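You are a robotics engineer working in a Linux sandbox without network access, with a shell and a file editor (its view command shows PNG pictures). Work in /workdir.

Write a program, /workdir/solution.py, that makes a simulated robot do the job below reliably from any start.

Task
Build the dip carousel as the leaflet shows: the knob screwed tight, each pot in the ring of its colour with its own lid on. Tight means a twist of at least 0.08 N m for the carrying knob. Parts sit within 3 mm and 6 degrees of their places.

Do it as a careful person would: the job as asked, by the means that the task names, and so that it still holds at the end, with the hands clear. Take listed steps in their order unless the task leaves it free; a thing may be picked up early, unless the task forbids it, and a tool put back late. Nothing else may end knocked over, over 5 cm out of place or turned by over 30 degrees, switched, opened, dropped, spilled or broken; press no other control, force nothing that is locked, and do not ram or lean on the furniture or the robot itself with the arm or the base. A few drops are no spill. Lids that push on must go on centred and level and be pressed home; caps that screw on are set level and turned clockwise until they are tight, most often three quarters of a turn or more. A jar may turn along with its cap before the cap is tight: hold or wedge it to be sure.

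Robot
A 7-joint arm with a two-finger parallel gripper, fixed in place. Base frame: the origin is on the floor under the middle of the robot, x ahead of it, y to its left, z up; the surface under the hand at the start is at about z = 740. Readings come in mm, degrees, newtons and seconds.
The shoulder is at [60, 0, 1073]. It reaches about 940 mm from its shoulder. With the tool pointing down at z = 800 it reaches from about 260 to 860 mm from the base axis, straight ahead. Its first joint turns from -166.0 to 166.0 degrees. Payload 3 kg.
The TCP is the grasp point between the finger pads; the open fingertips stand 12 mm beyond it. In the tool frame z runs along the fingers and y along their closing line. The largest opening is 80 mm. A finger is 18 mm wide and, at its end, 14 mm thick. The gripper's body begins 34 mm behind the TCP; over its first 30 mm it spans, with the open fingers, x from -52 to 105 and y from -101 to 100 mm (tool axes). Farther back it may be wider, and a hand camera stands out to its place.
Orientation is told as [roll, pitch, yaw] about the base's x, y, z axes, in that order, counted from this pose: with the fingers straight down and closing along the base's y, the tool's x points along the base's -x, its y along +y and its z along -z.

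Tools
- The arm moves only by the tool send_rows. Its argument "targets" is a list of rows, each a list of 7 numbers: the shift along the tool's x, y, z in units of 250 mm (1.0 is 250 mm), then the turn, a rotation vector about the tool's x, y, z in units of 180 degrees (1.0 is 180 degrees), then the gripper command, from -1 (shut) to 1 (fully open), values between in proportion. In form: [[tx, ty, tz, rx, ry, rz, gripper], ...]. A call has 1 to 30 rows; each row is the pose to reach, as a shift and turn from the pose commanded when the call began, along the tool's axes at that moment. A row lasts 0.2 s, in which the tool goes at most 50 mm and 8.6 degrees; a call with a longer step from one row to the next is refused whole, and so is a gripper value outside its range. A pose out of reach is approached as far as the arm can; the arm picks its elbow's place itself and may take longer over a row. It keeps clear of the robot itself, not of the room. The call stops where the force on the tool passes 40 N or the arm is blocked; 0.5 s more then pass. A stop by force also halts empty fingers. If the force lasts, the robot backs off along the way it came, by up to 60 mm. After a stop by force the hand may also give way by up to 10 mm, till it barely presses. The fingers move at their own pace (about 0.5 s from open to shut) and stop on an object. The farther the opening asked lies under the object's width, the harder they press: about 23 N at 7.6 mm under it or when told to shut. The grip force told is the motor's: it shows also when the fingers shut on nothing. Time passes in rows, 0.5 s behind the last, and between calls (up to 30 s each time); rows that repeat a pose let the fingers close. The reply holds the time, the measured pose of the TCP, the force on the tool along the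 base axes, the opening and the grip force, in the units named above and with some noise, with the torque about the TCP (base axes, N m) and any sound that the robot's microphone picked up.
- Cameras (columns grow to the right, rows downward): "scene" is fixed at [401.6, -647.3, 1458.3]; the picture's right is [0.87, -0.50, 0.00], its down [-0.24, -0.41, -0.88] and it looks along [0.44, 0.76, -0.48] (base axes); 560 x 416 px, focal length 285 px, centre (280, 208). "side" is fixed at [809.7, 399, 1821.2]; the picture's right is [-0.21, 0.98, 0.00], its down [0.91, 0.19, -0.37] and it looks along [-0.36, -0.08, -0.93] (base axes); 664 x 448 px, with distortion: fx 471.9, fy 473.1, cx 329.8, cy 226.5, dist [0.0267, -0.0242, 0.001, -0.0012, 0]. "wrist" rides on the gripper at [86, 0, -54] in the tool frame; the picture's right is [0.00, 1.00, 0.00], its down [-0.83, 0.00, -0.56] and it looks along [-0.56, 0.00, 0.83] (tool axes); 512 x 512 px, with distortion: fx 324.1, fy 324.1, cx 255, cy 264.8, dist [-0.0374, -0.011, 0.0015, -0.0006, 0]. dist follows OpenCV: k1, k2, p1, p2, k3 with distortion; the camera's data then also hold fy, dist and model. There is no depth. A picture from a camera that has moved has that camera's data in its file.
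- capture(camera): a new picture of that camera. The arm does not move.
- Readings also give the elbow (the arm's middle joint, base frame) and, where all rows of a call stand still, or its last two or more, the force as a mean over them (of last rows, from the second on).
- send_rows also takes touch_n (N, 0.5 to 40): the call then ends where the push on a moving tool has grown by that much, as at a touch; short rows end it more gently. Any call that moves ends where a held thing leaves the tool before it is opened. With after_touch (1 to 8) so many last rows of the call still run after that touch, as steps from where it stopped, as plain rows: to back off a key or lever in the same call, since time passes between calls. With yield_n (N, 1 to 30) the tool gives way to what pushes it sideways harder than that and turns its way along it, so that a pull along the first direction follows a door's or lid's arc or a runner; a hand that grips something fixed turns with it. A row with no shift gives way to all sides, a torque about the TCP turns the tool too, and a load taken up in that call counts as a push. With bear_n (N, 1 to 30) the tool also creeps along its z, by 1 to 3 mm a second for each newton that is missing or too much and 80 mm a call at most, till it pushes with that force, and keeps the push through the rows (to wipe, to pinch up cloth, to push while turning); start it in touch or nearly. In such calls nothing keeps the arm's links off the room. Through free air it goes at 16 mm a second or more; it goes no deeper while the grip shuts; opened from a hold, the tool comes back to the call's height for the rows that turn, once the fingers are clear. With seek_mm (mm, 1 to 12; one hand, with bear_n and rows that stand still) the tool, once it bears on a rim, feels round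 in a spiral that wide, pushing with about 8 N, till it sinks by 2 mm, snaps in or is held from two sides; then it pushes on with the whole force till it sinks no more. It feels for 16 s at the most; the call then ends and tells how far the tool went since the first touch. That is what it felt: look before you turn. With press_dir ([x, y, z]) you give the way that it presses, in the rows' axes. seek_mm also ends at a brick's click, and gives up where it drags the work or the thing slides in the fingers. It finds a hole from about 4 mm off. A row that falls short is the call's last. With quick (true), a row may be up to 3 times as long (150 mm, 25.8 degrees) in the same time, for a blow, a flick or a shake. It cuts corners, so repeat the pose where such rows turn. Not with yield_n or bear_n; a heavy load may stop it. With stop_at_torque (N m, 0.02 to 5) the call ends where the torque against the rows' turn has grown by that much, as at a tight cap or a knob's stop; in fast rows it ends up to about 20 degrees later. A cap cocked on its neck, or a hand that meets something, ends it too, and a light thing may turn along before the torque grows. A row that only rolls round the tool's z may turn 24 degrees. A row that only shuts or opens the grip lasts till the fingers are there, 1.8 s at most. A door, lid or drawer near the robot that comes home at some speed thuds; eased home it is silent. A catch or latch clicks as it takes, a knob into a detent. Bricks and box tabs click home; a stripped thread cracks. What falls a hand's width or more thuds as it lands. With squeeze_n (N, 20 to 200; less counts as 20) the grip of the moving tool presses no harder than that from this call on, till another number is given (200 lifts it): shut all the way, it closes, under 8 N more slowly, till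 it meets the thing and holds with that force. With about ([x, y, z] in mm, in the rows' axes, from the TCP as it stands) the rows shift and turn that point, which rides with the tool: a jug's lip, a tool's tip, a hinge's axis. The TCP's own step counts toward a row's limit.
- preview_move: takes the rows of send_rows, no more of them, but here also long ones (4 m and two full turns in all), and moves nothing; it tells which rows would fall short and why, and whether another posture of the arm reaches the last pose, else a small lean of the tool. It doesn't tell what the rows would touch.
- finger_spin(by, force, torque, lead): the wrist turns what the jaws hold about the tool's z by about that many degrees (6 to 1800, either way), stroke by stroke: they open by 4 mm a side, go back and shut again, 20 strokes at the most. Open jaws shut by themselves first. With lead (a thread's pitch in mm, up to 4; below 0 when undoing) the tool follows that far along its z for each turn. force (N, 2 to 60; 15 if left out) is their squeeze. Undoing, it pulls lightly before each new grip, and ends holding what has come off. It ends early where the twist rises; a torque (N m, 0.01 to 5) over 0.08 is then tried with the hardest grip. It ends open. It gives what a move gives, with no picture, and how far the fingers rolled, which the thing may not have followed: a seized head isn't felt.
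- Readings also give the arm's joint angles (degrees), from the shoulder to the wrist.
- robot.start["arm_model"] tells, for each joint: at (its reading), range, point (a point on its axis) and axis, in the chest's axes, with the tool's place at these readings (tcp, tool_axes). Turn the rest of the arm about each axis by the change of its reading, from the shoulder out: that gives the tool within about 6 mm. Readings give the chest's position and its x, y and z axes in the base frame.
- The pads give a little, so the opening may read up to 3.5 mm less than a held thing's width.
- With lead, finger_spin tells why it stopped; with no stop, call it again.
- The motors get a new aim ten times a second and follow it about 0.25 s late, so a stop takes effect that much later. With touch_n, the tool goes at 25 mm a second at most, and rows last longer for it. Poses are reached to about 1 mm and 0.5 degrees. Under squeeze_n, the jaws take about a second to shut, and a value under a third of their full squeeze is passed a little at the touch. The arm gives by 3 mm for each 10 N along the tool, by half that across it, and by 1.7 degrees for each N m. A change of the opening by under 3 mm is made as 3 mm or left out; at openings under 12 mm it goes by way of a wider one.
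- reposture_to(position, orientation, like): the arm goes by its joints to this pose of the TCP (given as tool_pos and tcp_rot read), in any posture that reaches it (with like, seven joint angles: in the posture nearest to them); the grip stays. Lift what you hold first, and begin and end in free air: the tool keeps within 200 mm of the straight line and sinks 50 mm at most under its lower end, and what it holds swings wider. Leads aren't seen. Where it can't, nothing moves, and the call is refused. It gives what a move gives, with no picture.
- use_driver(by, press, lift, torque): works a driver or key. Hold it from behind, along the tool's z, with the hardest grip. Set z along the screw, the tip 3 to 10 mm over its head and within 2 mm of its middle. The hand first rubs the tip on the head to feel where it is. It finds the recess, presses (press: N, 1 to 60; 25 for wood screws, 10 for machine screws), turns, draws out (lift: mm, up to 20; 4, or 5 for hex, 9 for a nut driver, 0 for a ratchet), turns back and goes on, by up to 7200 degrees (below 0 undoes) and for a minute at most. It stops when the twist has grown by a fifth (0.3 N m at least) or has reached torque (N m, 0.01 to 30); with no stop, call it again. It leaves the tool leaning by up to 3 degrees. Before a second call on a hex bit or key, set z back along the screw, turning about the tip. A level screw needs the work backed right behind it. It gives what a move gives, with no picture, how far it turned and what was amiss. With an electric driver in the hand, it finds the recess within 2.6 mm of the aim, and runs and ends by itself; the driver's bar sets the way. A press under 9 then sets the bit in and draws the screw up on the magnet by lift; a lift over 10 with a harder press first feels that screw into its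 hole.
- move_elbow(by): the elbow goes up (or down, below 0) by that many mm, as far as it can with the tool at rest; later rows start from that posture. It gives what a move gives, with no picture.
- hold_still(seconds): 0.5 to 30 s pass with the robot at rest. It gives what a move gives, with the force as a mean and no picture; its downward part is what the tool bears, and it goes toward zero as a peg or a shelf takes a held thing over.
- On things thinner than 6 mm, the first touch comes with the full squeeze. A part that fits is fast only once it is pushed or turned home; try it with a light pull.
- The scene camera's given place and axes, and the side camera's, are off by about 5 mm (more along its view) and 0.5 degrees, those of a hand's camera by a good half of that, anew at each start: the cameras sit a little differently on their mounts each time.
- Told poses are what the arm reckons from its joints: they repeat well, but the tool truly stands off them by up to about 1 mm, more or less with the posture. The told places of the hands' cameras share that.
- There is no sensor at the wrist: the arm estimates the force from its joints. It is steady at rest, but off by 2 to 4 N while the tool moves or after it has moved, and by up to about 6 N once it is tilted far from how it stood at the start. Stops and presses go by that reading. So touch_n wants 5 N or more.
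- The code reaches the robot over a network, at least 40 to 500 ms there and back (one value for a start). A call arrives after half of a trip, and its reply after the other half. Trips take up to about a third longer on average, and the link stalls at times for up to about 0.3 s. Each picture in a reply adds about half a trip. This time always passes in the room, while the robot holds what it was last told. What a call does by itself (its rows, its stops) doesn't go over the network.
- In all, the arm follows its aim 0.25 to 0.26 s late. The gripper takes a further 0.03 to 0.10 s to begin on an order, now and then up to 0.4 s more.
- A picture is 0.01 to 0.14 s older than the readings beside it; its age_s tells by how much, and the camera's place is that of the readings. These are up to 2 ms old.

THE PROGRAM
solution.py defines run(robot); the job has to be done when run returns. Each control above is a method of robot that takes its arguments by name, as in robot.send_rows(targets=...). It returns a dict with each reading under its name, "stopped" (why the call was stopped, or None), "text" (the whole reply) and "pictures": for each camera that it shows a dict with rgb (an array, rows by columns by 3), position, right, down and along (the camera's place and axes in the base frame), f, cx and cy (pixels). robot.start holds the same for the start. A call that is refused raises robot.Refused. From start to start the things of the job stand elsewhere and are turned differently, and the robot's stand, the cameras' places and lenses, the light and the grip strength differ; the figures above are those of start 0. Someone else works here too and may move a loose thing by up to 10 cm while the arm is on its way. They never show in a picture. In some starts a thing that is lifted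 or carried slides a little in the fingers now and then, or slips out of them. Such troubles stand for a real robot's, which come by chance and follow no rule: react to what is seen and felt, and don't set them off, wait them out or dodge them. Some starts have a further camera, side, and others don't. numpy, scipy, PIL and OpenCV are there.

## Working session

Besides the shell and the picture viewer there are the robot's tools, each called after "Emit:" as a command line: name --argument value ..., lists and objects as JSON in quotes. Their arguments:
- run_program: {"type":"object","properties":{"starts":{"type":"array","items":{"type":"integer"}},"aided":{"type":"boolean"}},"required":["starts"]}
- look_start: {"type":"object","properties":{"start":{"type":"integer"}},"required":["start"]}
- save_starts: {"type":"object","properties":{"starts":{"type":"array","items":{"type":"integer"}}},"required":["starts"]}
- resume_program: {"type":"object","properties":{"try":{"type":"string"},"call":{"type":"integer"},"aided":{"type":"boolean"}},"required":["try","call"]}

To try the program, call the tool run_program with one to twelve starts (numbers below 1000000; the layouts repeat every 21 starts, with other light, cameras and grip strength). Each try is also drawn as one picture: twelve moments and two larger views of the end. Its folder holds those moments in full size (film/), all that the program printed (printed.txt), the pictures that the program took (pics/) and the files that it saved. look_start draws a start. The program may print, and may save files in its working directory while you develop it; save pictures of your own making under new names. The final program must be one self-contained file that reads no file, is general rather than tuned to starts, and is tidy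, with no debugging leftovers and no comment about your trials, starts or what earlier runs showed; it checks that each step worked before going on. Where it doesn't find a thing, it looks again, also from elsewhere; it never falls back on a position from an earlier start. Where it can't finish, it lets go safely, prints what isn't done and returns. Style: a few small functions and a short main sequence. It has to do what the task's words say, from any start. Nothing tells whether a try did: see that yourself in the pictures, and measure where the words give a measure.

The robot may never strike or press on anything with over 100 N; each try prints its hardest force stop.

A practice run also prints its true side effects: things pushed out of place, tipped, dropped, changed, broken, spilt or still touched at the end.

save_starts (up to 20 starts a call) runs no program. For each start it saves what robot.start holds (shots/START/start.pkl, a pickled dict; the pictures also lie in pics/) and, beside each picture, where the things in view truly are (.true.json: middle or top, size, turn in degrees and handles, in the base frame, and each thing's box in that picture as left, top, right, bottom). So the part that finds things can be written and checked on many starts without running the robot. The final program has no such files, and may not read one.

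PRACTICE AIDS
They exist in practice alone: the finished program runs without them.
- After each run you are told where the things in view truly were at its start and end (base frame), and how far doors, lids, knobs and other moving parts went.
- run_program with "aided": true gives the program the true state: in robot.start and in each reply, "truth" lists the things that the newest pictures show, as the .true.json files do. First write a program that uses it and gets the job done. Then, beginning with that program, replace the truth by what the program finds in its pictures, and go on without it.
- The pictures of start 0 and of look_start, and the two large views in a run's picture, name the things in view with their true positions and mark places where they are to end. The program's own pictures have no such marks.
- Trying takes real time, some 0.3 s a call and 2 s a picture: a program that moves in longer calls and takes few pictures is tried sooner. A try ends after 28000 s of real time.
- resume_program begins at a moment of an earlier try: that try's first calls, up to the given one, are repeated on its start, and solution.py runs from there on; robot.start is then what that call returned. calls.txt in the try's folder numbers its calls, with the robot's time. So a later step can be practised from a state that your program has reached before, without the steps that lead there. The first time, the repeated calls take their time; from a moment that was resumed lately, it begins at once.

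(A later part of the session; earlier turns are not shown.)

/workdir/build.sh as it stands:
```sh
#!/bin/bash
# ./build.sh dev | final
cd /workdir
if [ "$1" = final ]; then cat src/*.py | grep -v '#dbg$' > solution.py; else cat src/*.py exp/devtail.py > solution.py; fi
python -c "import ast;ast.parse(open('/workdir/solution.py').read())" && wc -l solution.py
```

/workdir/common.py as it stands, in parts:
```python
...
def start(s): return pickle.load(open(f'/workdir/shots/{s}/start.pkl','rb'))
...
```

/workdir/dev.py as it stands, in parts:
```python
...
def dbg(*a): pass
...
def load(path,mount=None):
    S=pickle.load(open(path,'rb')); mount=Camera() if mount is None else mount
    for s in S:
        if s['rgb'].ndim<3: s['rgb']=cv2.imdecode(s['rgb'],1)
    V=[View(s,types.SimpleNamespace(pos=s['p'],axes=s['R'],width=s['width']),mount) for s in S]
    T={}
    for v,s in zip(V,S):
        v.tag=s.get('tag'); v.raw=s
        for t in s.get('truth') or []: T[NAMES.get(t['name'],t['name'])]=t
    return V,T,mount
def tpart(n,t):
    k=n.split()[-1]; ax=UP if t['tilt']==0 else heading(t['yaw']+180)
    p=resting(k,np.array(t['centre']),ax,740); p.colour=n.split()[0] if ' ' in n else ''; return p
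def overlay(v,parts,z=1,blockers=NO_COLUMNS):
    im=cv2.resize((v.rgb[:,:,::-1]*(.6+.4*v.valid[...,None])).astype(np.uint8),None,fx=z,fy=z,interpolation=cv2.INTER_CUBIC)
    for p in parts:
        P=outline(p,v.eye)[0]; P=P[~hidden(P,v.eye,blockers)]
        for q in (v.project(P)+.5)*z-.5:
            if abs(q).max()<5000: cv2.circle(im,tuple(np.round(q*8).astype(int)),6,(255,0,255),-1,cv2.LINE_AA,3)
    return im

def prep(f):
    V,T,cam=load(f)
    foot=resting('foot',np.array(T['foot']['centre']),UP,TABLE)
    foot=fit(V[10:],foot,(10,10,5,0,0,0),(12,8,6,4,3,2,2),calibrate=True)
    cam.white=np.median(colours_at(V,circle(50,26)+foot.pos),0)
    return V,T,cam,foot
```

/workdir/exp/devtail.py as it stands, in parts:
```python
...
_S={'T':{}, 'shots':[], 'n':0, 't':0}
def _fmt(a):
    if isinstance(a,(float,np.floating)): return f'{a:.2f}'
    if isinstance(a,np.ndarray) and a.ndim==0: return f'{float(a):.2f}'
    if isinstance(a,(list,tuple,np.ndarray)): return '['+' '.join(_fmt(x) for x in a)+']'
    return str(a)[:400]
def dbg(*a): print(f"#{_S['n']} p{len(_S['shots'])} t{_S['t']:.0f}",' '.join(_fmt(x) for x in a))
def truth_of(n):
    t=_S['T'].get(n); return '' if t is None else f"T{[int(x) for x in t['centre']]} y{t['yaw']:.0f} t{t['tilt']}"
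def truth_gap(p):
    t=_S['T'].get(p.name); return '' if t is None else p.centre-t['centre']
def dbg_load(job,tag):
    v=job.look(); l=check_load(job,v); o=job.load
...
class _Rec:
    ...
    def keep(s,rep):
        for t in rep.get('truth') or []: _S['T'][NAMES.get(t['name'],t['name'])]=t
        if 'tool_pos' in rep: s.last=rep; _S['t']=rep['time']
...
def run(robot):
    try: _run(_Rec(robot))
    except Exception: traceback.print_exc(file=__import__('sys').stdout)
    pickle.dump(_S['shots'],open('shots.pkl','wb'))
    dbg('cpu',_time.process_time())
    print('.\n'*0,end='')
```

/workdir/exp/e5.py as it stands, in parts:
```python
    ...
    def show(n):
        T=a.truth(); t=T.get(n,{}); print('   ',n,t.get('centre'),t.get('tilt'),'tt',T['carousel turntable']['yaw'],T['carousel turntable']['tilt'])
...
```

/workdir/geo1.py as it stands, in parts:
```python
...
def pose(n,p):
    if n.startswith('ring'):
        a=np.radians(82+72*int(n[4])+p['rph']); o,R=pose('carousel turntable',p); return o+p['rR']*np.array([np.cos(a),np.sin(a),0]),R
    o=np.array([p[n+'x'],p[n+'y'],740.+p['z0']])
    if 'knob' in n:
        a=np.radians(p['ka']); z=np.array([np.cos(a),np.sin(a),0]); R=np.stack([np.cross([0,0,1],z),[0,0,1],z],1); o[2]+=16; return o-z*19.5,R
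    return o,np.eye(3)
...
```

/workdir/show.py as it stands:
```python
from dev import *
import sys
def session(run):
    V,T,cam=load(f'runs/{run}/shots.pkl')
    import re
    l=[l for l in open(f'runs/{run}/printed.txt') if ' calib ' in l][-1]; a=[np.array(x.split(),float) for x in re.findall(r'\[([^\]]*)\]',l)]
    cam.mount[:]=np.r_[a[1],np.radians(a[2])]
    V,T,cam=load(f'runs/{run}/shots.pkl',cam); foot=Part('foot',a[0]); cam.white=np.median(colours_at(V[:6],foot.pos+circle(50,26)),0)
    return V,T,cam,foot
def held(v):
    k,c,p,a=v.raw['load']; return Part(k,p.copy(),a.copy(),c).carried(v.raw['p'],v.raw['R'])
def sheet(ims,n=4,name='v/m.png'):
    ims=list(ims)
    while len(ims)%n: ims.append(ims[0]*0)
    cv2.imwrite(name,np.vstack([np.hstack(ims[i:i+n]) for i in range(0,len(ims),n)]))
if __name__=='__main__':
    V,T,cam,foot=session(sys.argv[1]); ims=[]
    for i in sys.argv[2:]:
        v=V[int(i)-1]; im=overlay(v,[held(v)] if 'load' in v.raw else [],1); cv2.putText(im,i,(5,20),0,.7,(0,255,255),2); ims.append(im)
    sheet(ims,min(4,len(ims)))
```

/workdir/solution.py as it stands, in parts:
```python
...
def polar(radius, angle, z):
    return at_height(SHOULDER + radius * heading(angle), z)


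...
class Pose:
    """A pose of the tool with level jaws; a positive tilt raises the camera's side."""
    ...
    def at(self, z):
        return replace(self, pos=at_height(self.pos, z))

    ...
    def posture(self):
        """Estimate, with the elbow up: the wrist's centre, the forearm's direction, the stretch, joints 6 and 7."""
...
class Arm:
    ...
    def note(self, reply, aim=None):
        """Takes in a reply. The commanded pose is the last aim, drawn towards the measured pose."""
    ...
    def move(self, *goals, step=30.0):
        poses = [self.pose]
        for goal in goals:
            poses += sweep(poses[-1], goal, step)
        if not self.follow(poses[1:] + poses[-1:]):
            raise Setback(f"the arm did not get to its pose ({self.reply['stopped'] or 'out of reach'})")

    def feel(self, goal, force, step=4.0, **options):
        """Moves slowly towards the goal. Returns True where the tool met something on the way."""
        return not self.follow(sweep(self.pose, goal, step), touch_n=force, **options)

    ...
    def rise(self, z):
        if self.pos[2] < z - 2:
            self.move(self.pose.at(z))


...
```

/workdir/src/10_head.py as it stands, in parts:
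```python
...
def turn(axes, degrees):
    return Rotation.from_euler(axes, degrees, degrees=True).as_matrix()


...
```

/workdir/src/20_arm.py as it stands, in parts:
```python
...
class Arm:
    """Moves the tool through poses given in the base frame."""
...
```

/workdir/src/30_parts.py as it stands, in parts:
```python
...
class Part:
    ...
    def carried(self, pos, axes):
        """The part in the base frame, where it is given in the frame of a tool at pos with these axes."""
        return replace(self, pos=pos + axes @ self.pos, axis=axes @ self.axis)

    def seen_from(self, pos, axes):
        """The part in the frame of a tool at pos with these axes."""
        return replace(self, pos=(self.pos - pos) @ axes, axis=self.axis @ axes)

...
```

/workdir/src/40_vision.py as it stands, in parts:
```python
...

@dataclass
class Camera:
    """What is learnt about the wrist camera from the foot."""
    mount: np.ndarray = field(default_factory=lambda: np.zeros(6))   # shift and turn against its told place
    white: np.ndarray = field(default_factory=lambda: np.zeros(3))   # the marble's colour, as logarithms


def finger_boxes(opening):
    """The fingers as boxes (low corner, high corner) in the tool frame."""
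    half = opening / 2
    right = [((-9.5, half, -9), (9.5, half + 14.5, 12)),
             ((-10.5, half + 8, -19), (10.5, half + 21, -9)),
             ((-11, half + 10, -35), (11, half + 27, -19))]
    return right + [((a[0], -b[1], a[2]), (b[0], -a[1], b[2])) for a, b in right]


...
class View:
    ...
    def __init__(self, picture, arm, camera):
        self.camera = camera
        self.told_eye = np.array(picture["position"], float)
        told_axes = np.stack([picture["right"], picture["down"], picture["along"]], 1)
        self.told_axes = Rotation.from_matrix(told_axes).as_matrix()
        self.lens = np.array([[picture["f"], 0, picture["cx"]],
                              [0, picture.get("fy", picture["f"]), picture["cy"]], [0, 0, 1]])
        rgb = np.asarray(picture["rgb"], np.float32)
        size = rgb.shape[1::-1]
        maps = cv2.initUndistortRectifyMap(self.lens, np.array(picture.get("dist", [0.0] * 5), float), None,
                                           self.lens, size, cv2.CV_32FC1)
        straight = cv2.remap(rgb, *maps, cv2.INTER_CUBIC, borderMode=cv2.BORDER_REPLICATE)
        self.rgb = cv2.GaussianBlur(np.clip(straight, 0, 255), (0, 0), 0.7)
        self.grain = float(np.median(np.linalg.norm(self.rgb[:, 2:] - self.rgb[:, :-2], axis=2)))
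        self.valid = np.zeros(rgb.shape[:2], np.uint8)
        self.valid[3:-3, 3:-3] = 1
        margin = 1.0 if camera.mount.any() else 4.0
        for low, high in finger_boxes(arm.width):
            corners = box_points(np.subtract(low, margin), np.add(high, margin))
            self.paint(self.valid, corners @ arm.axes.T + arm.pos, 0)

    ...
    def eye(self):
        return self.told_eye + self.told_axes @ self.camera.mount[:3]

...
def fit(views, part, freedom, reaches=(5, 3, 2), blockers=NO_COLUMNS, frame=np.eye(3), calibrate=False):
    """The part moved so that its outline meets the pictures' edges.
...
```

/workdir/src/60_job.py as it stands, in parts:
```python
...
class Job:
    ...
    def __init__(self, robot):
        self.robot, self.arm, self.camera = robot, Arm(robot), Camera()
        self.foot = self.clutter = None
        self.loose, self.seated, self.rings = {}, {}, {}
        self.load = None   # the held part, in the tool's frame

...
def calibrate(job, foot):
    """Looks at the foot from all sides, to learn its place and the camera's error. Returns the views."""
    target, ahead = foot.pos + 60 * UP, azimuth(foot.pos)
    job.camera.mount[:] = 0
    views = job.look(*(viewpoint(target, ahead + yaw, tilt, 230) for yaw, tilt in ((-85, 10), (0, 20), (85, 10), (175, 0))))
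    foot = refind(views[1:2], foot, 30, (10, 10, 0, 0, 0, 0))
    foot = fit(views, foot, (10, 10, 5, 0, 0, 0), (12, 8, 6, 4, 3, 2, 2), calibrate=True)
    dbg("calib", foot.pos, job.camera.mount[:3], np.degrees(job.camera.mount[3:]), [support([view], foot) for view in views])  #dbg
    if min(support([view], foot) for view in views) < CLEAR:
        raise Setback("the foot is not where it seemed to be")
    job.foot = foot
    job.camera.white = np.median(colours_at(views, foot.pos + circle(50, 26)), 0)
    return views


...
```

View /workdir/v/m.png

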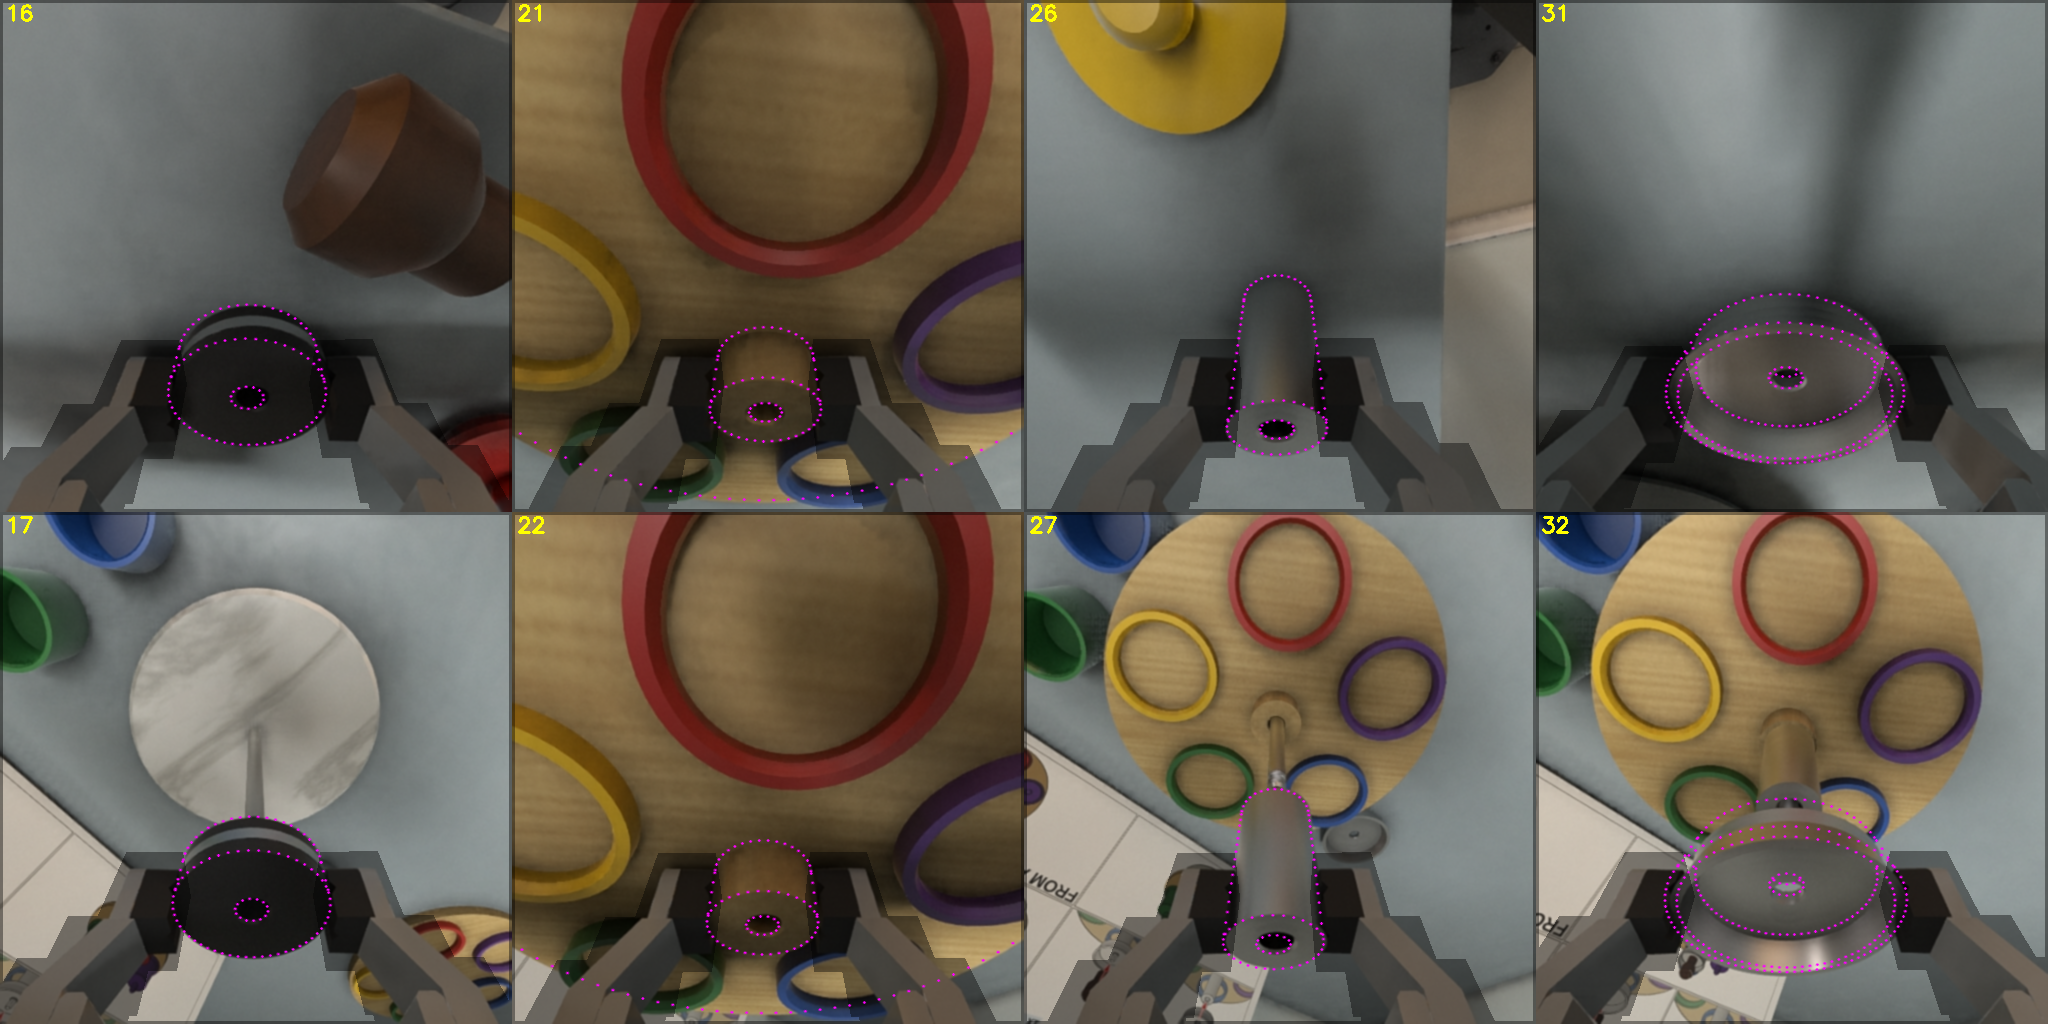

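```bash
cd /workdir; cat > t10.py <<'E'
from show import *
V,T,cam,foot=session(sys.argv[1]); ims=[]
for v in V:
    if 'load' not in v.raw: continue
    p0=held(v); R=v.raw['R']; P=v.raw['p']; l0=p0.seen_from(P,R); res=[]
    for dx in (-6,-3,0,3,6):
        for dz in (-2,1,4,7):
            for dt in (-12,-6,0,6,12):
                l=l0.carried(np.array([dx,0,dz]),turn('y',dt)); q=fit([v],l.carried(P,R),(3,.3,3,.5,5,.5),(6,4,3,2),frame=R); m=q.seen_from(P,R)
                res.append((q.support,*(m.pos-l0.pos),np.degrees(np.arctan2(m.axis[0],-m.axis[2])-np.arctan2(l0.axis[0],-l0.axis[2])),q))
    res.sort(key=lambda r:-r[0]); keep=[]
    for r in res:
        if all(np.abs(np.subtract(r[1:5],k[1:5])).max()>1 for k in keep): keep.append(r)
    q=fit([v],p0,(.4,.3,.4,.3,.5,.3),(3,2),frame=R)
    print(p0.kind,v.tag,'still %.2f'%q.support,' | '.join('%.2f x%.1f y%.1f z%.1f t%.1f'%k[:5] for k in keep[:3]))
    if p0.kind=='dish': ims.append(overlay(v,[keep[0][5]],3)[780:1500,300:1200]); 
sheet(ims,2)
E
python t10.py 012_start44
```

```text
bearing gripped still 0.25 0.36 x-4.6 y0.1 z2.8 t4.7 | 0.35 x-6.1 y-0.0 z4.2 t10.6 | 0.35 x-3.8 y0.1 z2.2 t2.9
bearing hover still 0.67 0.66 x0.1 y0.2 z-0.5 t-0.1 | 0.56 x-0.6 y0.1 z0.9 t-1.4 | 0.45 x-3.8 y0.1 z0.7 t-3.3
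turntable gripped still 0.31 0.45 x-2.1 y-0.0 z0.5 t0.6 | 0.44 x-3.1 y0.0 z1.1 t0.8 | 0.40 x2.6 y-0.1 z-1.6 t0.2
turntable hover still 0.35 0.37 x2.5 y0.0 z-1.4 t0.2 | 0.37 x1.2 y0.0 z-1.0 t0.2 | 0.37 x0.0 y0.1 z-0.1 t0.5
spacer gripped still 0.45 0.47 x-0.3 y-0.1 z-0.7 t2.2 | 0.45 x0.0 y-0.1 z-0.4 t-0.0 | 0.45 x0.3 y-0.0 z-1.4 t3.4
spacer hover still 0.29 0.32 x-0.1 y0.1 z0.5 t-0.1 | 0.30 x1.7 y0.0 z-0.6 t-0.1 | 0.29 x-2.0 y0.0 z3.0 t-2.0
dish gripped still 0.48 0.53 x0.5 y0.5 z-0.7 t-0.0 | 0.48 x-0.6 y0.2 z0.0 t0.5 | 0.43 x-3.3 y-0.1 z1.6 t1.7
dish hover still 0.16 0.44 x-4.4 y0.0 z0.3 t-0.1 | 0.44 x-3.0 y0.0 z-0.4 t-0.6 | 0.44 x-6.7 y0.0 z0.3 t-2.9
```

View /workdir/v/m.png

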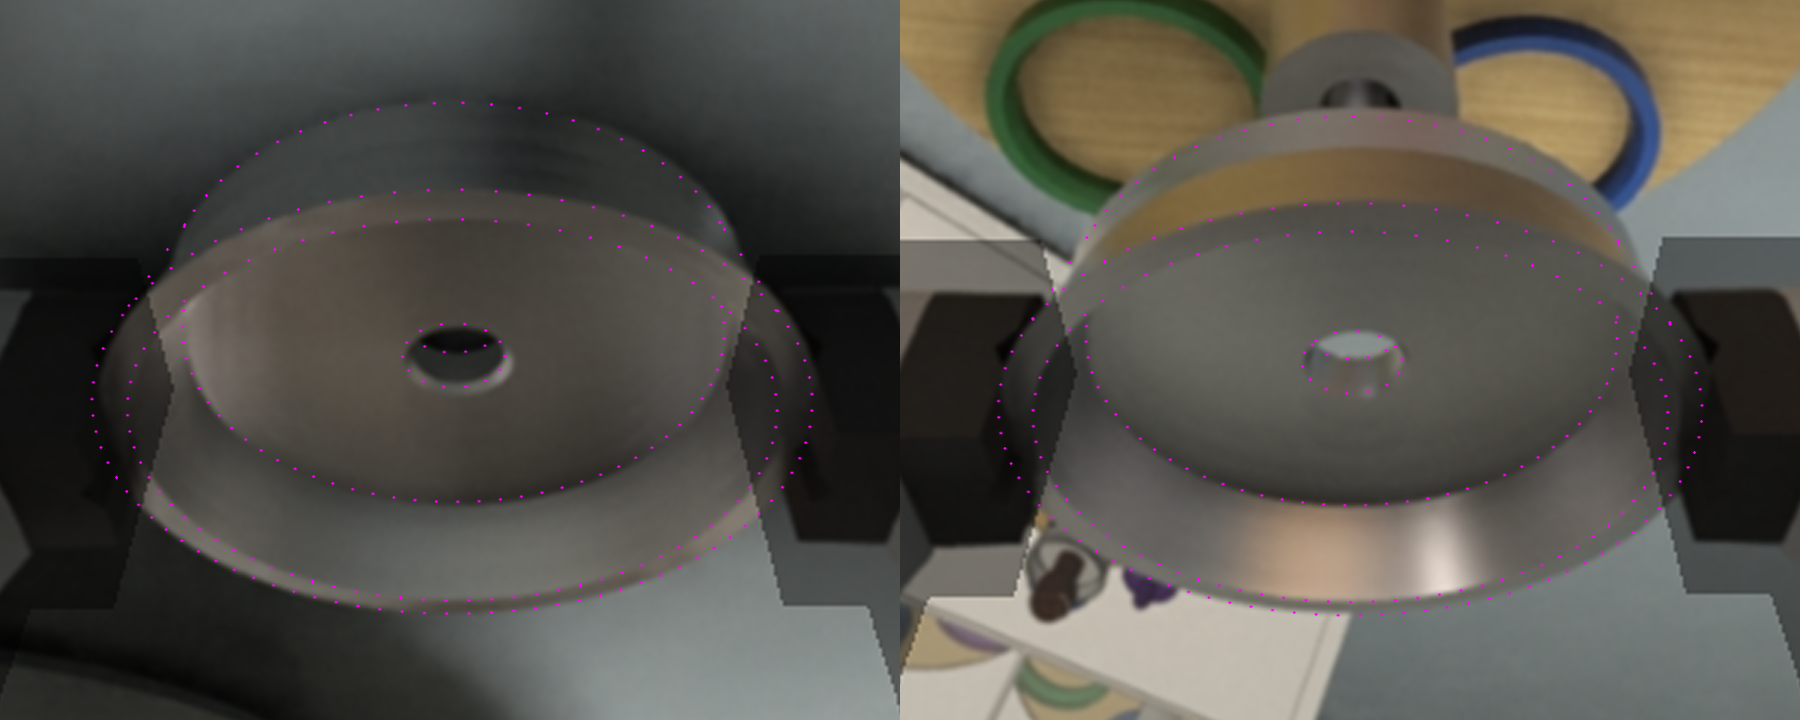

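```bash
cd /workdir; cat > t11.py <<'E'
from show import *
V,T,cam,foot=session(sys.argv[1])
for i,v in enumerate(V):
    R=v.raw['R']; P=v.raw['p']
    print(i+1,v.raw['n'],np.round((v.told_eye-P)@R,1),np.round(np.degrees(Rotation.from_matrix(R.T@v.told_axes@(V[0].raw['R'].T@V[0].told_axes).T).as_rotvec()),2),v.raw.get('age_s'),end=' || ' if i%2==0 else '\n')
E
python t11.py 012_start44; tail -8 runs/012_start44/calls.txt | cut -c1-250
```

```text
1 3 [ 85.9   1.6 -54.2] [0. 0. 0.] 0.028 || 2 5 [ 87.5   0.7 -53.9] [-0.17 -0.11 -0.01] 0.037
3 7 [ 85.9   1.5 -54.1] [ 0.02 -0.06  0.05] 0.046 || 4 9 [ 84.8  -0.4 -54.3] [ 0.02  0.12 -0.01] 0.04
5 11 [ 86.6  -1.1 -53.8] [-0.15  0.07  0.05] 0.034 || 6 14 [ 85.1   0.7 -54.2] [ 0.04  0.04 -0.07] 0.035
7 16 [ 85.4   1.2 -54.3] [-0.01  0.04 -0.01] 0.025 || 8 18 [ 86.1   1.5 -54.2] [-0.02 -0.06 -0.04] 0.024
9 20 [ 86.4   1.4 -54. ] [ 0.02 -0.08 -0.01] 0.024 || 10 22 [ 86.7   1.3 -54.1] [-0.04 -0.09 -0.03] 0.033
11 24 [ 86.2   1.5 -54.1] [-0.07 -0.09  0.02] 0.046 || 12 26 [ 85.8   1.2 -53.9] [-0.05 -0.02  0.06] 0.045
13 28 [ 85.4   1.1 -54.4] [-0.04  0.02 -0.01] 0.045 || 14 30 [ 85.2   1.  -54.2] [ 0.03  0.07 -0.  ] 0.024
15 33 [ 85.4   1.1 -54.2] [ 0.07 -0.04  0.01] 0.024 || 16 37 [ 85.2   1.6 -54.1] [ 0.   -0.03  0.05] 0.029
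17 40 [ 85.    0.3 -54.2] [ 0.06  0.12 -0.02] 0.034 || 18 46 [ 84.7  -0.4 -53.7] [ 0.05  0.17 -0.05] 0.049
19 49 [ 87.4   0.7 -54.1] [-0.07 -0.08  0.  ] 0.047 || 20 52 [ 84.9  -0.2 -54.3] [ 0.04  0.14 -0.03] 0.054
21 56 [ 84.6  -0.3 -54.1] [ 0.05  0.11 -0.05] 0.036 || 22 59 [ 85.    0.7 -53.8] [0.06 0.08 0.04] 0.048
23 65 [ 84.8  -0.6 -54. ] [0.01 0.14 0.01] 0.024 || 24 68 [ 87.3   0.7 -54.3] [-0.13 -0.07  0.01] 0.045
25 71 [ 84.9   0.1 -54.1] [0.04 0.08 0.03] 0.026 || 26 75 [ 84.7  -0.2 -54.3] [ 0.02  0.07 -0.06] 0.042
27 78 [ 85.    0.7 -53.8] [ 0.01  0.08 -0.04] 0.043 || 28 85 [ 85.   -0.3 -53.6] [ 0.07  0.16 -0.03] 0.027
29 88 [ 87.5   0.4 -54.3] [-0.09 -0.05 -0.03] 0.048 || 30 90 [ 87.4   0.5 -53.8] [-0.16 -0.09 -0.06] 0.025
31 94 [ 87.6   0.7 -54. ] [-0.08 -0.06 -0.07] 0.03 || 32 98 [ 84.9   0.6 -54.2] [ 0.05  0.1  -0.04] 0.053
93 179.9 s send_rows
94 179.9 s capture
95 181.2 s send_rows
96 186.7 s send_rows
97 187.7 s send_rows
98 187.7 s capture
99 188.8 s send_rows
100 190.2 s send_rows
```

```bash
cd /workdir; cat > t12.py <<'E'
from dev import *
for f in ['runs/012_start44/shots.pkl']+sorted(glob.glob('runs/011_*/shots.pkl')):
    V,T,cam=load(f)
    A=np.concatenate([np.c_[v.raw['R'],np.eye(3)] for v in V]); y=np.concatenate([v.told_eye-v.raw['p'] for v in V])
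    x=np.linalg.lstsq(A,y,rcond=None)[0]; r=y-A@x
    nom=np.stack([[0,1,0],[-.83,0,-.56],[-.56,0,.83]],1); nom=Rotation.from_matrix(nom).as_matrix()
    y=np.concatenate([Rotation.from_matrix(v.told_axes@(v.raw['R']@nom).T).as_rotvec(degrees=True) for v in V]); x2=np.linalg.lstsq(A,y,rcond=None)[0]
    print(f[5:16],np.round(x,2),r.std().round(2),'rot',np.round(x2,2),(y-A@x2).std().round(3))
E
python t12.py; cat start0/pics/000_wrist.json
```

```text
012_start44 [ 8.618e+01  3.000e-02 -5.387e+01 -6.300e-01  1.260e+00  2.000e-01] 0.14 rot [-0.   -0.2  -0.03 -0.02 -0.12 -0.16] 0.032
011_start42 [ 8.634e+01  8.000e-02 -5.424e+01 -8.800e-01  9.100e-01 -1.600e-01] 0.19 rot [-0.02 -0.19  0.09  0.05 -0.01  0.02] 0.051
011_start44 [ 8.628e+01  7.000e-02 -5.435e+01 -5.700e-01  1.300e+00 -2.600e-01] 0.13 rot [ 0.   -0.18  0.02 -0.01 -0.11 -0.1 ] 0.027
011_start46 [ 8.639e+01  6.000e-02 -5.408e+01  8.400e-01  7.400e-01 -1.200e-01] 0.17 rot [-0.   -0.24 -0.03 -0.01  0.11 -0.11] 0.031
011_start48 [ 86.23   0.12 -54.6   -0.51   1.05  -0.56] 0.15 rot [-0.01 -0.21  0.19  0.05 -0.01  0.21] 0.037
011_start50 [ 8.605e+01  7.000e-02 -5.338e+01  9.100e-01  6.000e-02  6.900e-01] 0.18 rot [-0.02 -0.21  0.27 -0.04 -0.08  0.15] 0.033
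011_start53 [ 8.622e+01  2.100e-01 -5.422e+01 -4.400e-01  6.900e-01 -5.000e-02] 0.21 rot [-0.03 -0.21  0.11  0.01  0.02  0.26] 0.038
011_start58 [ 8.635e+01  8.000e-02 -5.469e+01  8.300e-01  1.080e+00 -7.100e-01] 0.22 rot [-0.01 -0.24  0.08 -0.06 -0.05  0.11] 0.039
{"position": [318.8, 387.7, 1037.9], "right": [0.001, 1.0, -0.0014], "down": [0.8281, 0.0, 0.5607], "along": [0.5607, -0.0017, -0.8281], "f": 324.1, "cx": 255.0, "cy": 264.8, "fy": 324.1, "dist": [-0.0374, -0.011, 0.0015, -0.0006, 0], "model": "radial", "age_s": 0.113}
```

```bash
cd /workdir
python - <<'E'
s=open('src/40_vision.py').read()
a=s.index('@dataclass\nclass Camera'); b=s.index('def finger_boxes')
s=s[:a]+'''class Camera:
    """The wrist camera: its told place on the tool, and what is learnt about it from the foot."""

    def __init__(self, picture, arm):
        self.place = (np.array(picture["position"]) - arm.pos) @ arm.axes
        axes = np.stack([picture["right"], picture["down"], picture["along"]], 1)
        self.axes = Rotation.from_matrix(arm.axes.T @ axes).as_matrix()
        self.mount = np.zeros(6)   # shift and turn against its told place
        self.white = np.zeros(3)   # the marble's colour, as logarithms


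'''+s[b:]
s=s.replace('''        self.told_eye = np.array(picture["position"], float)
        told_axes = np.stack([picture["right"], picture["down"], picture["along"]], 1)
        self.told_axes = Rotation.from_matrix(told_axes).as_matrix()
''','''        self.told_eye, self.told_axes = arm.pos + arm.axes @ camera.place, arm.axes @ camera.axes
''')
open('src/40_vision.py','w').write(s)
s=open('src/60_job.py').read()
s=s.replace('''        self.robot, self.arm, self.camera = robot, Arm(robot), Camera()
''','''        self.robot, self.arm = robot, Arm(robot)
        self.camera = Camera(robot.start["pictures"]["wrist"], self.arm)
''')
s=s.replace('''dbg("calib", foot.pos, job.camera.mount[:3], np.degrees(job.camera.mount[3:]),''','''dbg("calib", foot.pos, job.camera.mount[:3], np.degrees(job.camera.mount[3:]), job.camera.place, Rotation.from_matrix(job.camera.axes).as_rotvec(degrees=True),''')
open('src/60_job.py','w').write(s)
s=open('dev.py').read()
s=s.replace("mount=Camera() if mount is None else mount","ns=lambda s:types.SimpleNamespace(pos=s['p'],axes=s['R'],width=s['width']); mount=Camera(S[0],ns(S[0])) if mount is None else mount")
open('dev.py','w').write(s)
s=open('show.py').read()
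s=s.replace("cam.mount[:]=np.r_[a[1],np.radians(a[2])]","cam.mount[:]=np.r_[a[1],np.radians(a[2])]; cam.place=a[3]; cam.axes=Rotation.from_rotvec(a[4],degrees=True).as_matrix()")
open('show.py','w').write(s)
E
cat > t1.py <<'E'
from dev import *
for f in sorted(glob.glob('runs/011_*/shots.pkl')):
    V,T,cam,foot=prep(f)
    print(f[9:16],np.round(foot.pos-[*T['foot']['centre'][:2],740],2),round(foot.support,2),'per view',[np.round(fit([v],foot,(3,3,0,0,0,0),(2,2)).pos-foot.pos,1)[:2].tolist() for v in V[10:]])
    d=np.array([fit(V[:10],tpart(n,t),(5,5,0,0,0,0)).centre-t['centre'] for n,t in T.items() if n.endswith(('pot','lid'))]); print('    parts',d.mean(0).round(2),d.std(0).round(2))
E
python t1.py
```

```text
start42 [0.21 0.72 0.76] 0.65 per view [[0.1, -0.0], [0.0, -0.0], [0.0, -0.2], [-0.0, 0.0], [-0.0, 0.0]]
    parts [ 0.49  0.08 -0.15] [0.41 0.46 0.15]
start44 [ 0.15 -0.03  0.49] 0.69 per view [[0.1, 0.1], [0.0, -0.0], [0.0, 0.0], [-0.1, -0.1], [-0.0, -0.1]]
    parts [ 0.46 -0.02 -0.15] [0.88 0.32 0.15]
start46 [-0.27  0.11  0.56] 0.72 per view [[-0.1, 0.1], [0.1, -0.1], [-0.1, -0.1], [0.0, 0.1], [0.0, 0.1]]
    parts [-0.16  0.11 -0.15] [0.52 0.5  0.15]
start48 [-1.08  0.53  0.05] 0.65 per view [[0.2, 0.0], [0.0, -0.2], [-0.2, 0.1], [0.1, 0.1], [-0.0, -0.0]]
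    parts [-0.61  0.15 -0.15] [0.33 0.43 0.15]
start50 [-0.62  0.36 -0.4 ] 0.68 per view [[0.1, -0.0], [-0.1, 0.0], [0.0, 0.0], [-0.1, 0.0], [-0.0, -0.1]]
    parts [-0.79 -0.18 -0.15] [0.3  0.59 0.15]
start53 [-0.67 -0.11  0.57] 0.61 per view [[0.5, -0.0], [-0.0, -0.2], [-0.0, -0.1], [-0.2, 0.1], [-0.1, -0.1]]
    parts [-0.64 -0.27 -0.15] [0.38 0.52 0.15]
start58 [-0.04 -0.05  0.71] 0.71 per view [[0.1, 0.1], [0.0, 0.0], [0.1, -0.2], [-0.3, -0.0], [-0.2, -0.1]]
    parts [ 0.16 -0.79 -0.15] [0.34 0.53 0.15]
```

```bash
cd /workdir; python - <<'E'
s=open('exp/devtail.py').read()
s=s.replace("print('.\\n'*0,end='')","print('.'*3000)")
open('exp/devtail.py','w').write(s)
E
./build.sh dev
```

```text
1146 solution.py
```

Emit:
run_program --starts '[44]' --aided true

```text
start 44: the program ran to its end; ended at 656 s after 265 calls; force stops 0; side effects: none; picture: runs/013_start44/film.png
truly, at the start (base frame, mm): bearing ring middle [398.0, 140.0, 747.0], turned -50.0 degrees; carousel turntable middle [134.0, 642.0, 753.0], turned 34.0 degrees; spacer tube middle [156.0, 337.0, 765.0], turned -54.0 degrees; garnish dish middle [319.0, 532.0, 747.0], turned -79.0 degrees; red dip pot middle [708.0, 116.0, 762.0], turned 100.0 degrees; red pot lid middle [343.0, 223.0, 755.0], turned 15.0 degrees; yellow dip pot middle [742.0, 336.0, 762.0], turned -108.0 degrees; yellow pot lid middle [221.0, 271.0, 755.0], turned -81.0 degrees; green dip pot middle [531.0, 339.0, 762.0], turned -39.0 degrees; green pot lid middle [557.0, 117.0, 755.0], turned 111.0 degrees; blue dip pot middle [481.0, 283.0, 762.0], turned 137.0 degrees; blue pot lid middle [621.0, 197.0, 755.0], turned -26.0 degrees; purple dip pot middle [819.0, 269.0, 762.0], turned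 116.0 degrees; purple pot lid middle [474.0, 35.0, 755.0], turned 165.0 degrees; carrying knob middle [345.0, 105.0, 756.0], turned 122.0 degrees; juice pan middle [700.0, -133.0, 755.0], turned -20.0 degrees
truly, at the end (base frame, mm): bearing ring middle [396.0, 382.0, 773.0], turned -10.0 degrees; carousel turntable middle [396.0, 382.0, 793.0], turned -6.0 degrees; spacer tube middle [396.0, 382.0, 831.0], turned -53.0 degrees; garnish dish middle [396.0, 382.0, 863.0], turned 44.0 degrees; red dip pot middle [389.0, 313.0, 812.0], turned -109.0 degrees; red pot lid middle [390.0, 314.0, 842.0], turned -111.0 degrees; yellow dip pot middle [460.0, 352.0, 812.0], turned -88.0 degrees; yellow pot lid middle [221.0, 271.0, 755.0], turned -81.0 degrees; green dip pot middle [443.0, 435.0, 812.0], turned 29.0 degrees; green pot lid middle [557.0, 117.0, 755.0], turned 111.0 degrees; blue dip pot middle [361.0, 443.0, 812.0], turned -23.0 degrees; blue pot lid middle [621.0, 197.0, 755.0], turned -26.0 degrees; purple dip pot middle [327.0, 367.0, 812.0], turned 66.0 degrees; purple pot lid middle [474.0, 35.0, 755.0], turned 165.0 degrees; carrying knob middle [396.0, 382.0, 881.0], turned -39.0 degrees; marble carousel foot middle [396.0, 382.0, 806.0], turned -45.0 degrees
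................................................................................................................................................................................................................................................................................................................................................................................................................................................................................................................................................................................................................................................................................................................................................................................................................................................................................................................................................................................................................................................................................................................................................................................................................................................................................................................................................................................................................................................................................................................................................................................................................................................................................................................................................................................................................................................................................................................................................................................................................................................................................................................................................................................................................................................................................................................................................................................................................................................................................................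...................................................................................................
```

```bash
cd /workdir; python - <<'E'
s=open('exp/devtail.py').read()
s=s.replace("    print('.'*3000)\n","")
s=s.replace('''def dbg(*a): print(f"#{_S['n']} p{len(_S['shots'])} t{_S['t']:.0f}",' '.join(_fmt(x) for x in a))''','''def dbg(*a):
    with open('log.txt','a') as f: print(f"#{_S['n']} p{len(_S['shots'])} t{_S['t']:.0f}",' '.join(_fmt(x) for x in a),file=f)
_print=print
def print(*a,**k):
    _print(*a,**k)
    if 'file' not in k: dbg('PRINT',*a)''')
open('exp/devtail.py','w').write(s)
E
sed -i 's#printed.txt#log.txt#' show.py; grep -v '^\.\.\.' runs/013_start44/printed.txt > runs/013_start44/log.txt; awk '/pick dish/,0' runs/013_start44/log.txt | grep -v 'rings\|gripped' | cut -c1-330
```

```text
#88 p29 t166 pick dish cost 1.91 yaw-az -94.03 tilt 0 r 591.69
#90 p30 t170 confirm dish 0.68 [0.23 0.04 0.00] [0.30 -0.00 -1.15]
#93 p30 t175 grip 63.70 [-0.10 -0.40 -0.35] q [-18.30 27.50 106.40] [26.02 94.02]
#98 p32 t183    load hover 0.52 dpos [0.64 0.18 -0.56] dtilt -0.45
#100 p32 t186 down dish yaw-az 41.34 tilt -0.10 True above end 0.10 [-0.60 -0.70 0.90] q [-15.50 32.10 -30.60] [30.94 -41.45] T[397, 382, 863] y44 t0
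#107 p34 t199 inspect dish 0.67 [0.51 -0.09 0.48] 0.06 T[396, 382, 863] y44 t0
#107 p34 t199 pick knob cost 24.28 yaw-az -76.31 tilt 45 r 305.33
#109 p35 t206 confirm knob 0.51 [0.25 -0.00 0.00] [-0.50 0.57 -1.35]
#112 p35 t210 grip 31.00 [-0.57 -0.34 -0.35] q [53.90 47.70 9.10] [48.66 9.62]
#117 p37 t222    load hover 0.51 dpos [-0.32 0.09 0.08] dtilt 2.24
#119 p37 t224 down knob yaw-az 91.44 tilt -44.90 True above end 1.17 [-1.00 2.90 -0.80] q [48.20 60.30 -137.70] [61.88 -138.07] T[396, 382, 889] y-40 t0
#120 p37 t229 turned None [-1.60 3.80 0.70] T[396, 382, 889] y-100 t0
#127 p39 t242 inspect knob 0.54 [0.15 0.14 0.22] 0.18 T[396, 382, 889] y-100 t0
#131 p39 t293 spin None strokes: 5 [396.10 382.20 895.00] 93.40 -0.50 47.50 T[396, 382, 887] y79 t0
#133 p39 t332 spin None strokes: 5 [396.10 381.20 894.20] 93.50 0.50 47.50 T[396, 382, 885] y-101 t0
#135 p39 t372 spin None strokes: 5 [396.20 381.70 892.80] 93.10 -0.50 47.40 T[396, 382, 883] y78 t0
#137 p39 t411 STOP finger_spin the twist at the wrist rose to the torque asked for [396.40 381.80 891.70] 47.00
#137 p39 t411 spin the twist at the wrist rose to the torque asked for stopped: the twist at the wrist rose to the torque asked for [396.40 381.80 891.70] 19.80 0.40 47.00 T[396, 382, 881] y-40 t0
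#140 p39 t414 STOP send_rows stopped in row 3: the torque grew by the amount asked; the commanded pose is now the measured one [396.20 381.80 889.80] 31.40
#140 p39 t414 tighten stopped in row 3: the torque grew by the amount asked; the commanded pose is now the measured one -1.90 [-0.07 0.04 -0.05] T[396, 382, 881] y-39 t0
#147 p41 t427 inspect knob 0.51 [0.26 0.06 -0.27] 0.09 T[396, 382, 881] y-39 t0
#147 p41 t427 pick red pot cost 11.46 yaw-az 69.93 tilt 0 r 658.41
#149 p42 t433 confirm red pot 0.73 [-0.08 0.96 0.00] [0.20 0.05 -1.15]
#152 p42 t438 grip 47.70 [0.10 0.35 0.55] q [2.90 36.40 -71.60] [36.32 -69.85]
#157 p44 t447    load hover 0.66 dpos [-1.00 0.15 -0.00] dtilt 0.49
#159 p44 t450 down red pot yaw-az -173.56 tilt 0.10 True above end 0.60 [-1.20 -0.30 2.00] q [-15.90 21.90 -175.00] [21.07 -186.47] T[388, 313, 812] y-110 t0
#166 p46 t465 inspect red pot 0.67 [0.09 0.82 1.32] 0.25 T[389, 313, 812] y-109 t0
#166 p46 t465 pick yellow pot cost 13.40 yaw-az 103.79 tilt -15 r 760.81
#169 p47 t476 confirm yellow pot 0.64 [-1.10 0.81 0.00] [-0.54 0.88 -1.15]
#172 p47 t481 grip 47.80 [-0.56 -0.08 -0.05] q [0.10 60.80 -108.70] [62.11 -114.92]
#176 p49 t486    load hover 0.61 dpos [-1.64 0.10 0.40] dtilt 0.50
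#178 p49 t490 down yellow pot yaw-az 108.52 tilt -15.00 True above end 0.40 [-0.90 0.00 1.70] q [3.40 36.40 -116.60] [38.58 -129.37] T[461, 353, 811] y-88 t0
#185 p51 t502 inspect yellow pot 0.68 [-0.01 -0.42 1.12] 0.50 T[460, 353, 812] y-88 t0
#185 p51 t502 pick green pot cost 27.29 yaw-az -25.77 tilt 5 r 580.20
#187 p52 t507 confirm green pot 0.67 [0.54 0.51 0.00] [0.28 0.67 -1.15]
#190 p52 t512 grip 47.40 [0.22 -0.27 0.35] q [-22.70 36.20 39.80] [34.20 22.30]
#194 p54 t517    load hover 0.54 dpos [-0.20 0.06 -0.42] dtilt -0.03
#196 p54 t520 down green pot yaw-az 31.40 tilt 4.90 True above end 1.10 [-2.00 -0.90 1.50] q [-35.90 45.40 -7.20] [38.50 -27.79] T[443, 435, 812] y29 t0
#203 p56 t534 inspect green pot 0.61 [0.43 1.24 1.08] 0.35 T[443, 435, 812] y29 t0
#203 p56 t534 pick blue pot cost 15.21 yaw-az -83.94 tilt 25 r 506.87
#205 p57 t539 confirm blue pot 0.66 [0.19 0.39 0.00] [-0.32 0.41 -1.15]
#208 p57 t544 grip 47.80 [0.22 0.19 -0.15] q [71.60 58.90 27.30] [36.97 42.91]
#213 p59 t556    load hover 0.76 dpos [0.50 0.16 -0.47] dtilt 0.08
#215 p59 t559 down blue pot yaw-az 94.23 tilt 25.00 True above end 0.60 [-0.60 -1.00 3.10] q [-16.00 30.10 -71.70] [38.00 -55.00] T[361, 443, 812] y-23 t0
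#222 p61 t572 inspect blue pot 0.73 [0.38 0.26 1.87] 0.43 T[361, 443, 812] y-23 t0
#222 p61 t572 pick purple pot cost 14.44 yaw-az 30.50 tilt -15 r 805.94
#225 p62 t581 confirm purple pot 0.64 [-0.00 1.11 0.00] [0.72 1.12 -1.15]
#228 p62 t586 grip 48.20 [0.28 -0.12 0.15] q [63.50 53.50 -57.10] [39.98 -39.71]
#233 p64 t595    load hover 0.63 dpos [-1.31 0.09 0.23] dtilt 0.29
#235 p64 t598 down purple pot yaw-az -53.92 tilt -15.00 True above end 0.60 [0.40 -0.20 2.10] q [-19.30 9.80 76.60] [15.33 89.02] T[326, 368, 812] y66 t0
#242 p66 t611 inspect purple pot 0.69 [-0.31 -0.26 1.13] 0.42 T[327, 367, 812] y66 t0
#242 p66 t611 pick red lid cost 13.35 yaw-az 31.68 tilt 5 r 359.76
#244 p67 t617 confirm red lid 0.63 [0.70 1.02 0.00] [-0.05 1.09 -1.45]
#247 p67 t622 grip 14.10 [0.15 -0.19 1.27] q [38.20 13.90 -57.50] [10.52 -19.02]
#252 p69 t630    load hover 0.66 dpos [0.57 0.11 -0.30] dtilt -0.29
#254 p69 t634 down red lid yaw-az -103.66 tilt 4.80 True above end -0.30 [-0.90 0.80 1.50] q [28.10 26.70 81.00] [24.11 93.63] T[388, 314, 842] y-114 t0
#261 p71 t646 inspect red lid 0.48 [0.68 1.10 0.93] 0.19 T[390, 314, 842] y-111 t0
#261 p71 t646 pick yellow lid cost 13.47 yaw-az 30.59 tilt 5 r 314.51
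#263 p72 t651 confirm yellow lid 0.65 [0.37 0.74 0.00] [-0.60 0.49 -1.45]
Traceback (most recent call last):
  File "solution.py", line 1142, in run
    try: _run(_Rec(robot))
         ~~~~^^^^^^^^^^^^^
  File "solution.py", line 1091, in run
    pick(job, name)
    ~~~~^^^^^^^^^^^
  File "solution.py", line 988, in pick
    raise Setback(f"the hand met something on its way to the {name}")
<run_path>.Setback: the hand met something on its way to the yellow lid
#265 p72 t656 cpu 32.64
```

```bash
cd /workdir; python show.py 013_start44 72 2>&1 | tail -1; tail -4 runs/013_start44/calls.txt; cat > exp/e7.py <<'E'
def run(robot):
    a=Arm(robot); a.opening=28; print(a.reply['joint angles'],a.pose, a.pose.posture()[2:])
    rep=robot.preview_move(targets=[[0,0,.18,0,0,0,0]]); print(rep['text'],list(rep))
    a.feel(a.pose.at(768),10,step=5); print(a.reply['text'])
E
cat src/*.py exp/e7.py > solution.py; python - <<'E'
import pickle
S=pickle.load(open('/workdir/runs/013_start44/shots.pkl','rb')); print(S[-1]['p'])
E
```

```text
262 651.4 s send_rows
263 651.5 s capture
264 652.6 s send_rows
265 655.5 s send_rows
[219.9 270.8 825.4]
```

Emit:
resume_program --try "runs/013_start44" --call 264

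```text
start 44: the program ran to its end; ended at 655 s after 2 calls; force stops 0; side effects: none; picture: runs/014_start44/film.png
truly, at the start (base frame, mm): bearing ring middle [398.0, 140.0, 747.0], turned -50.0 degrees; carousel turntable middle [134.0, 642.0, 753.0], turned 34.0 degrees; spacer tube middle [156.0, 337.0, 765.0], turned -54.0 degrees; garnish dish middle [319.0, 532.0, 747.0], turned -79.0 degrees; red dip pot middle [708.0, 116.0, 762.0], turned 100.0 degrees; red pot lid middle [343.0, 223.0, 755.0], turned 15.0 degrees; yellow dip pot middle [742.0, 336.0, 762.0], turned -108.0 degrees; yellow pot lid middle [221.0, 271.0, 755.0], turned -81.0 degrees; green dip pot middle [531.0, 339.0, 762.0], turned -39.0 degrees; green pot lid middle [557.0, 117.0, 755.0], turned 111.0 degrees; blue dip pot middle [481.0, 283.0, 762.0], turned 137.0 degrees; blue pot lid middle [621.0, 197.0, 755.0], turned -26.0 degrees; purple dip pot middle [819.0, 269.0, 762.0], turned 116.0 degrees; purple pot lid middle [474.0, 35.0, 755.0], turned 165.0 degrees; carrying knob middle [345.0, 105.0, 756.0], turned 122.0 degrees; juice pan middle [700.0, -133.0, 755.0], turned -20.0 degrees
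truly, at the end (base frame, mm): bearing ring middle [396.0, 382.0, 773.0], turned -10.0 degrees; carousel turntable middle [396.0, 382.0, 793.0], turned -6.0 degrees; spacer tube middle [396.0, 382.0, 831.0], turned -53.0 degrees; garnish dish middle [396.0, 382.0, 863.0], turned 44.0 degrees; red dip pot middle [389.0, 313.0, 812.0], turned -109.0 degrees; red pot lid middle [390.0, 314.0, 842.0], turned -111.0 degrees; yellow dip pot middle [460.0, 352.0, 812.0], turned -88.0 degrees; yellow pot lid middle [221.0, 271.0, 755.0], turned -81.0 degrees; green dip pot middle [443.0, 435.0, 812.0], turned 29.0 degrees; green pot lid middle [557.0, 117.0, 755.0], turned 111.0 degrees; blue dip pot middle [361.0, 443.0, 812.0], turned -23.0 degrees; blue pot lid middle [621.0, 197.0, 755.0], turned -26.0 degrees; purple dip pot middle [327.0, 367.0, 812.0], turned 66.0 degrees; purple pot lid middle [474.0, 35.0, 755.0], turned 165.0 degrees; carrying knob middle [396.0, 382.0, 881.0], turned -39.0 degrees; marble carousel foot middle [396.0, 382.0, 806.0], turned -45.0 degrees
[-63.3, -3.1, 124.8, 167.7, 1.0, 14.9, -29.4] Pose(pos=array([220.8, 271.3, 811. ]), yaw=np.float64(89.89128441694274), tilt=np.float64(5.0000075768406305)) (np.float64(248.19292494807516), np.float64(15.19593692528226), np.float64(-22.240394645905155))
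every row is in reach ['stopped', 'text', 'every row is in reach', 'pictures']
time: 655.0
tool_pos: [221.0, 271.8, 767.2]
tcp_rot: [0.1, 4.9, 89.9]
contact_force: [-0.2, 0.2, 0.0]
ft_torque: [0.1, -0.05, 0.08]
width: 28.0
finger_force: 0.1
joint angles: [-81.2, -16.5, 153.3, 163.1, 40.6, 9.1, -57.6]
elbow: [71.9, 164.1, 1355.1]
joints allow a turn about the tool's z of: [170.0, -170.0]
chest position: [-0.0, -0.0, 1073.1]
chest axes: [[1.0, 0.0, 0.0], [0.0, 1.0, 0.0], [0.0, 0.0, 1.0]]
```

```bash
cd /workdir
cat > exp/e7.py <<'E'
def run(robot):
    a=Arm(robot); a.opening=28
    def q(t): print(t,a.reply['joint angles'],a.reply['elbow'],a.reply['time'])
    a.rise(900); q('up'); a.move(Pose(polar(500,35,900),35,0)); q('out')
    a.move(Pose(polar(600,0,900),0,0)); q('az0'); a.move(Pose(polar(400,70,1060),70,5)); q('look')
    p=a.pose
    a.note(robot.reposture_to(position=p.pos.tolist(),orientation=a.reply['tcp_rot'],like=[70,0,0,130,0,50,0])); q('repo'); print(a.reply['text'][-200:])
    for r,az,z in ((330,60,830),(330,60,780),(330,60,900),(550,40,900),(330,0,830),(600,40,900),(300,50,830),(600,10,900)):
        a.move(Pose(polar(r,az,z+60),az+30,0)); q((r,az,z))
E
cat src/*.py exp/e7.py > solution.py
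```

```text
(no output)
```

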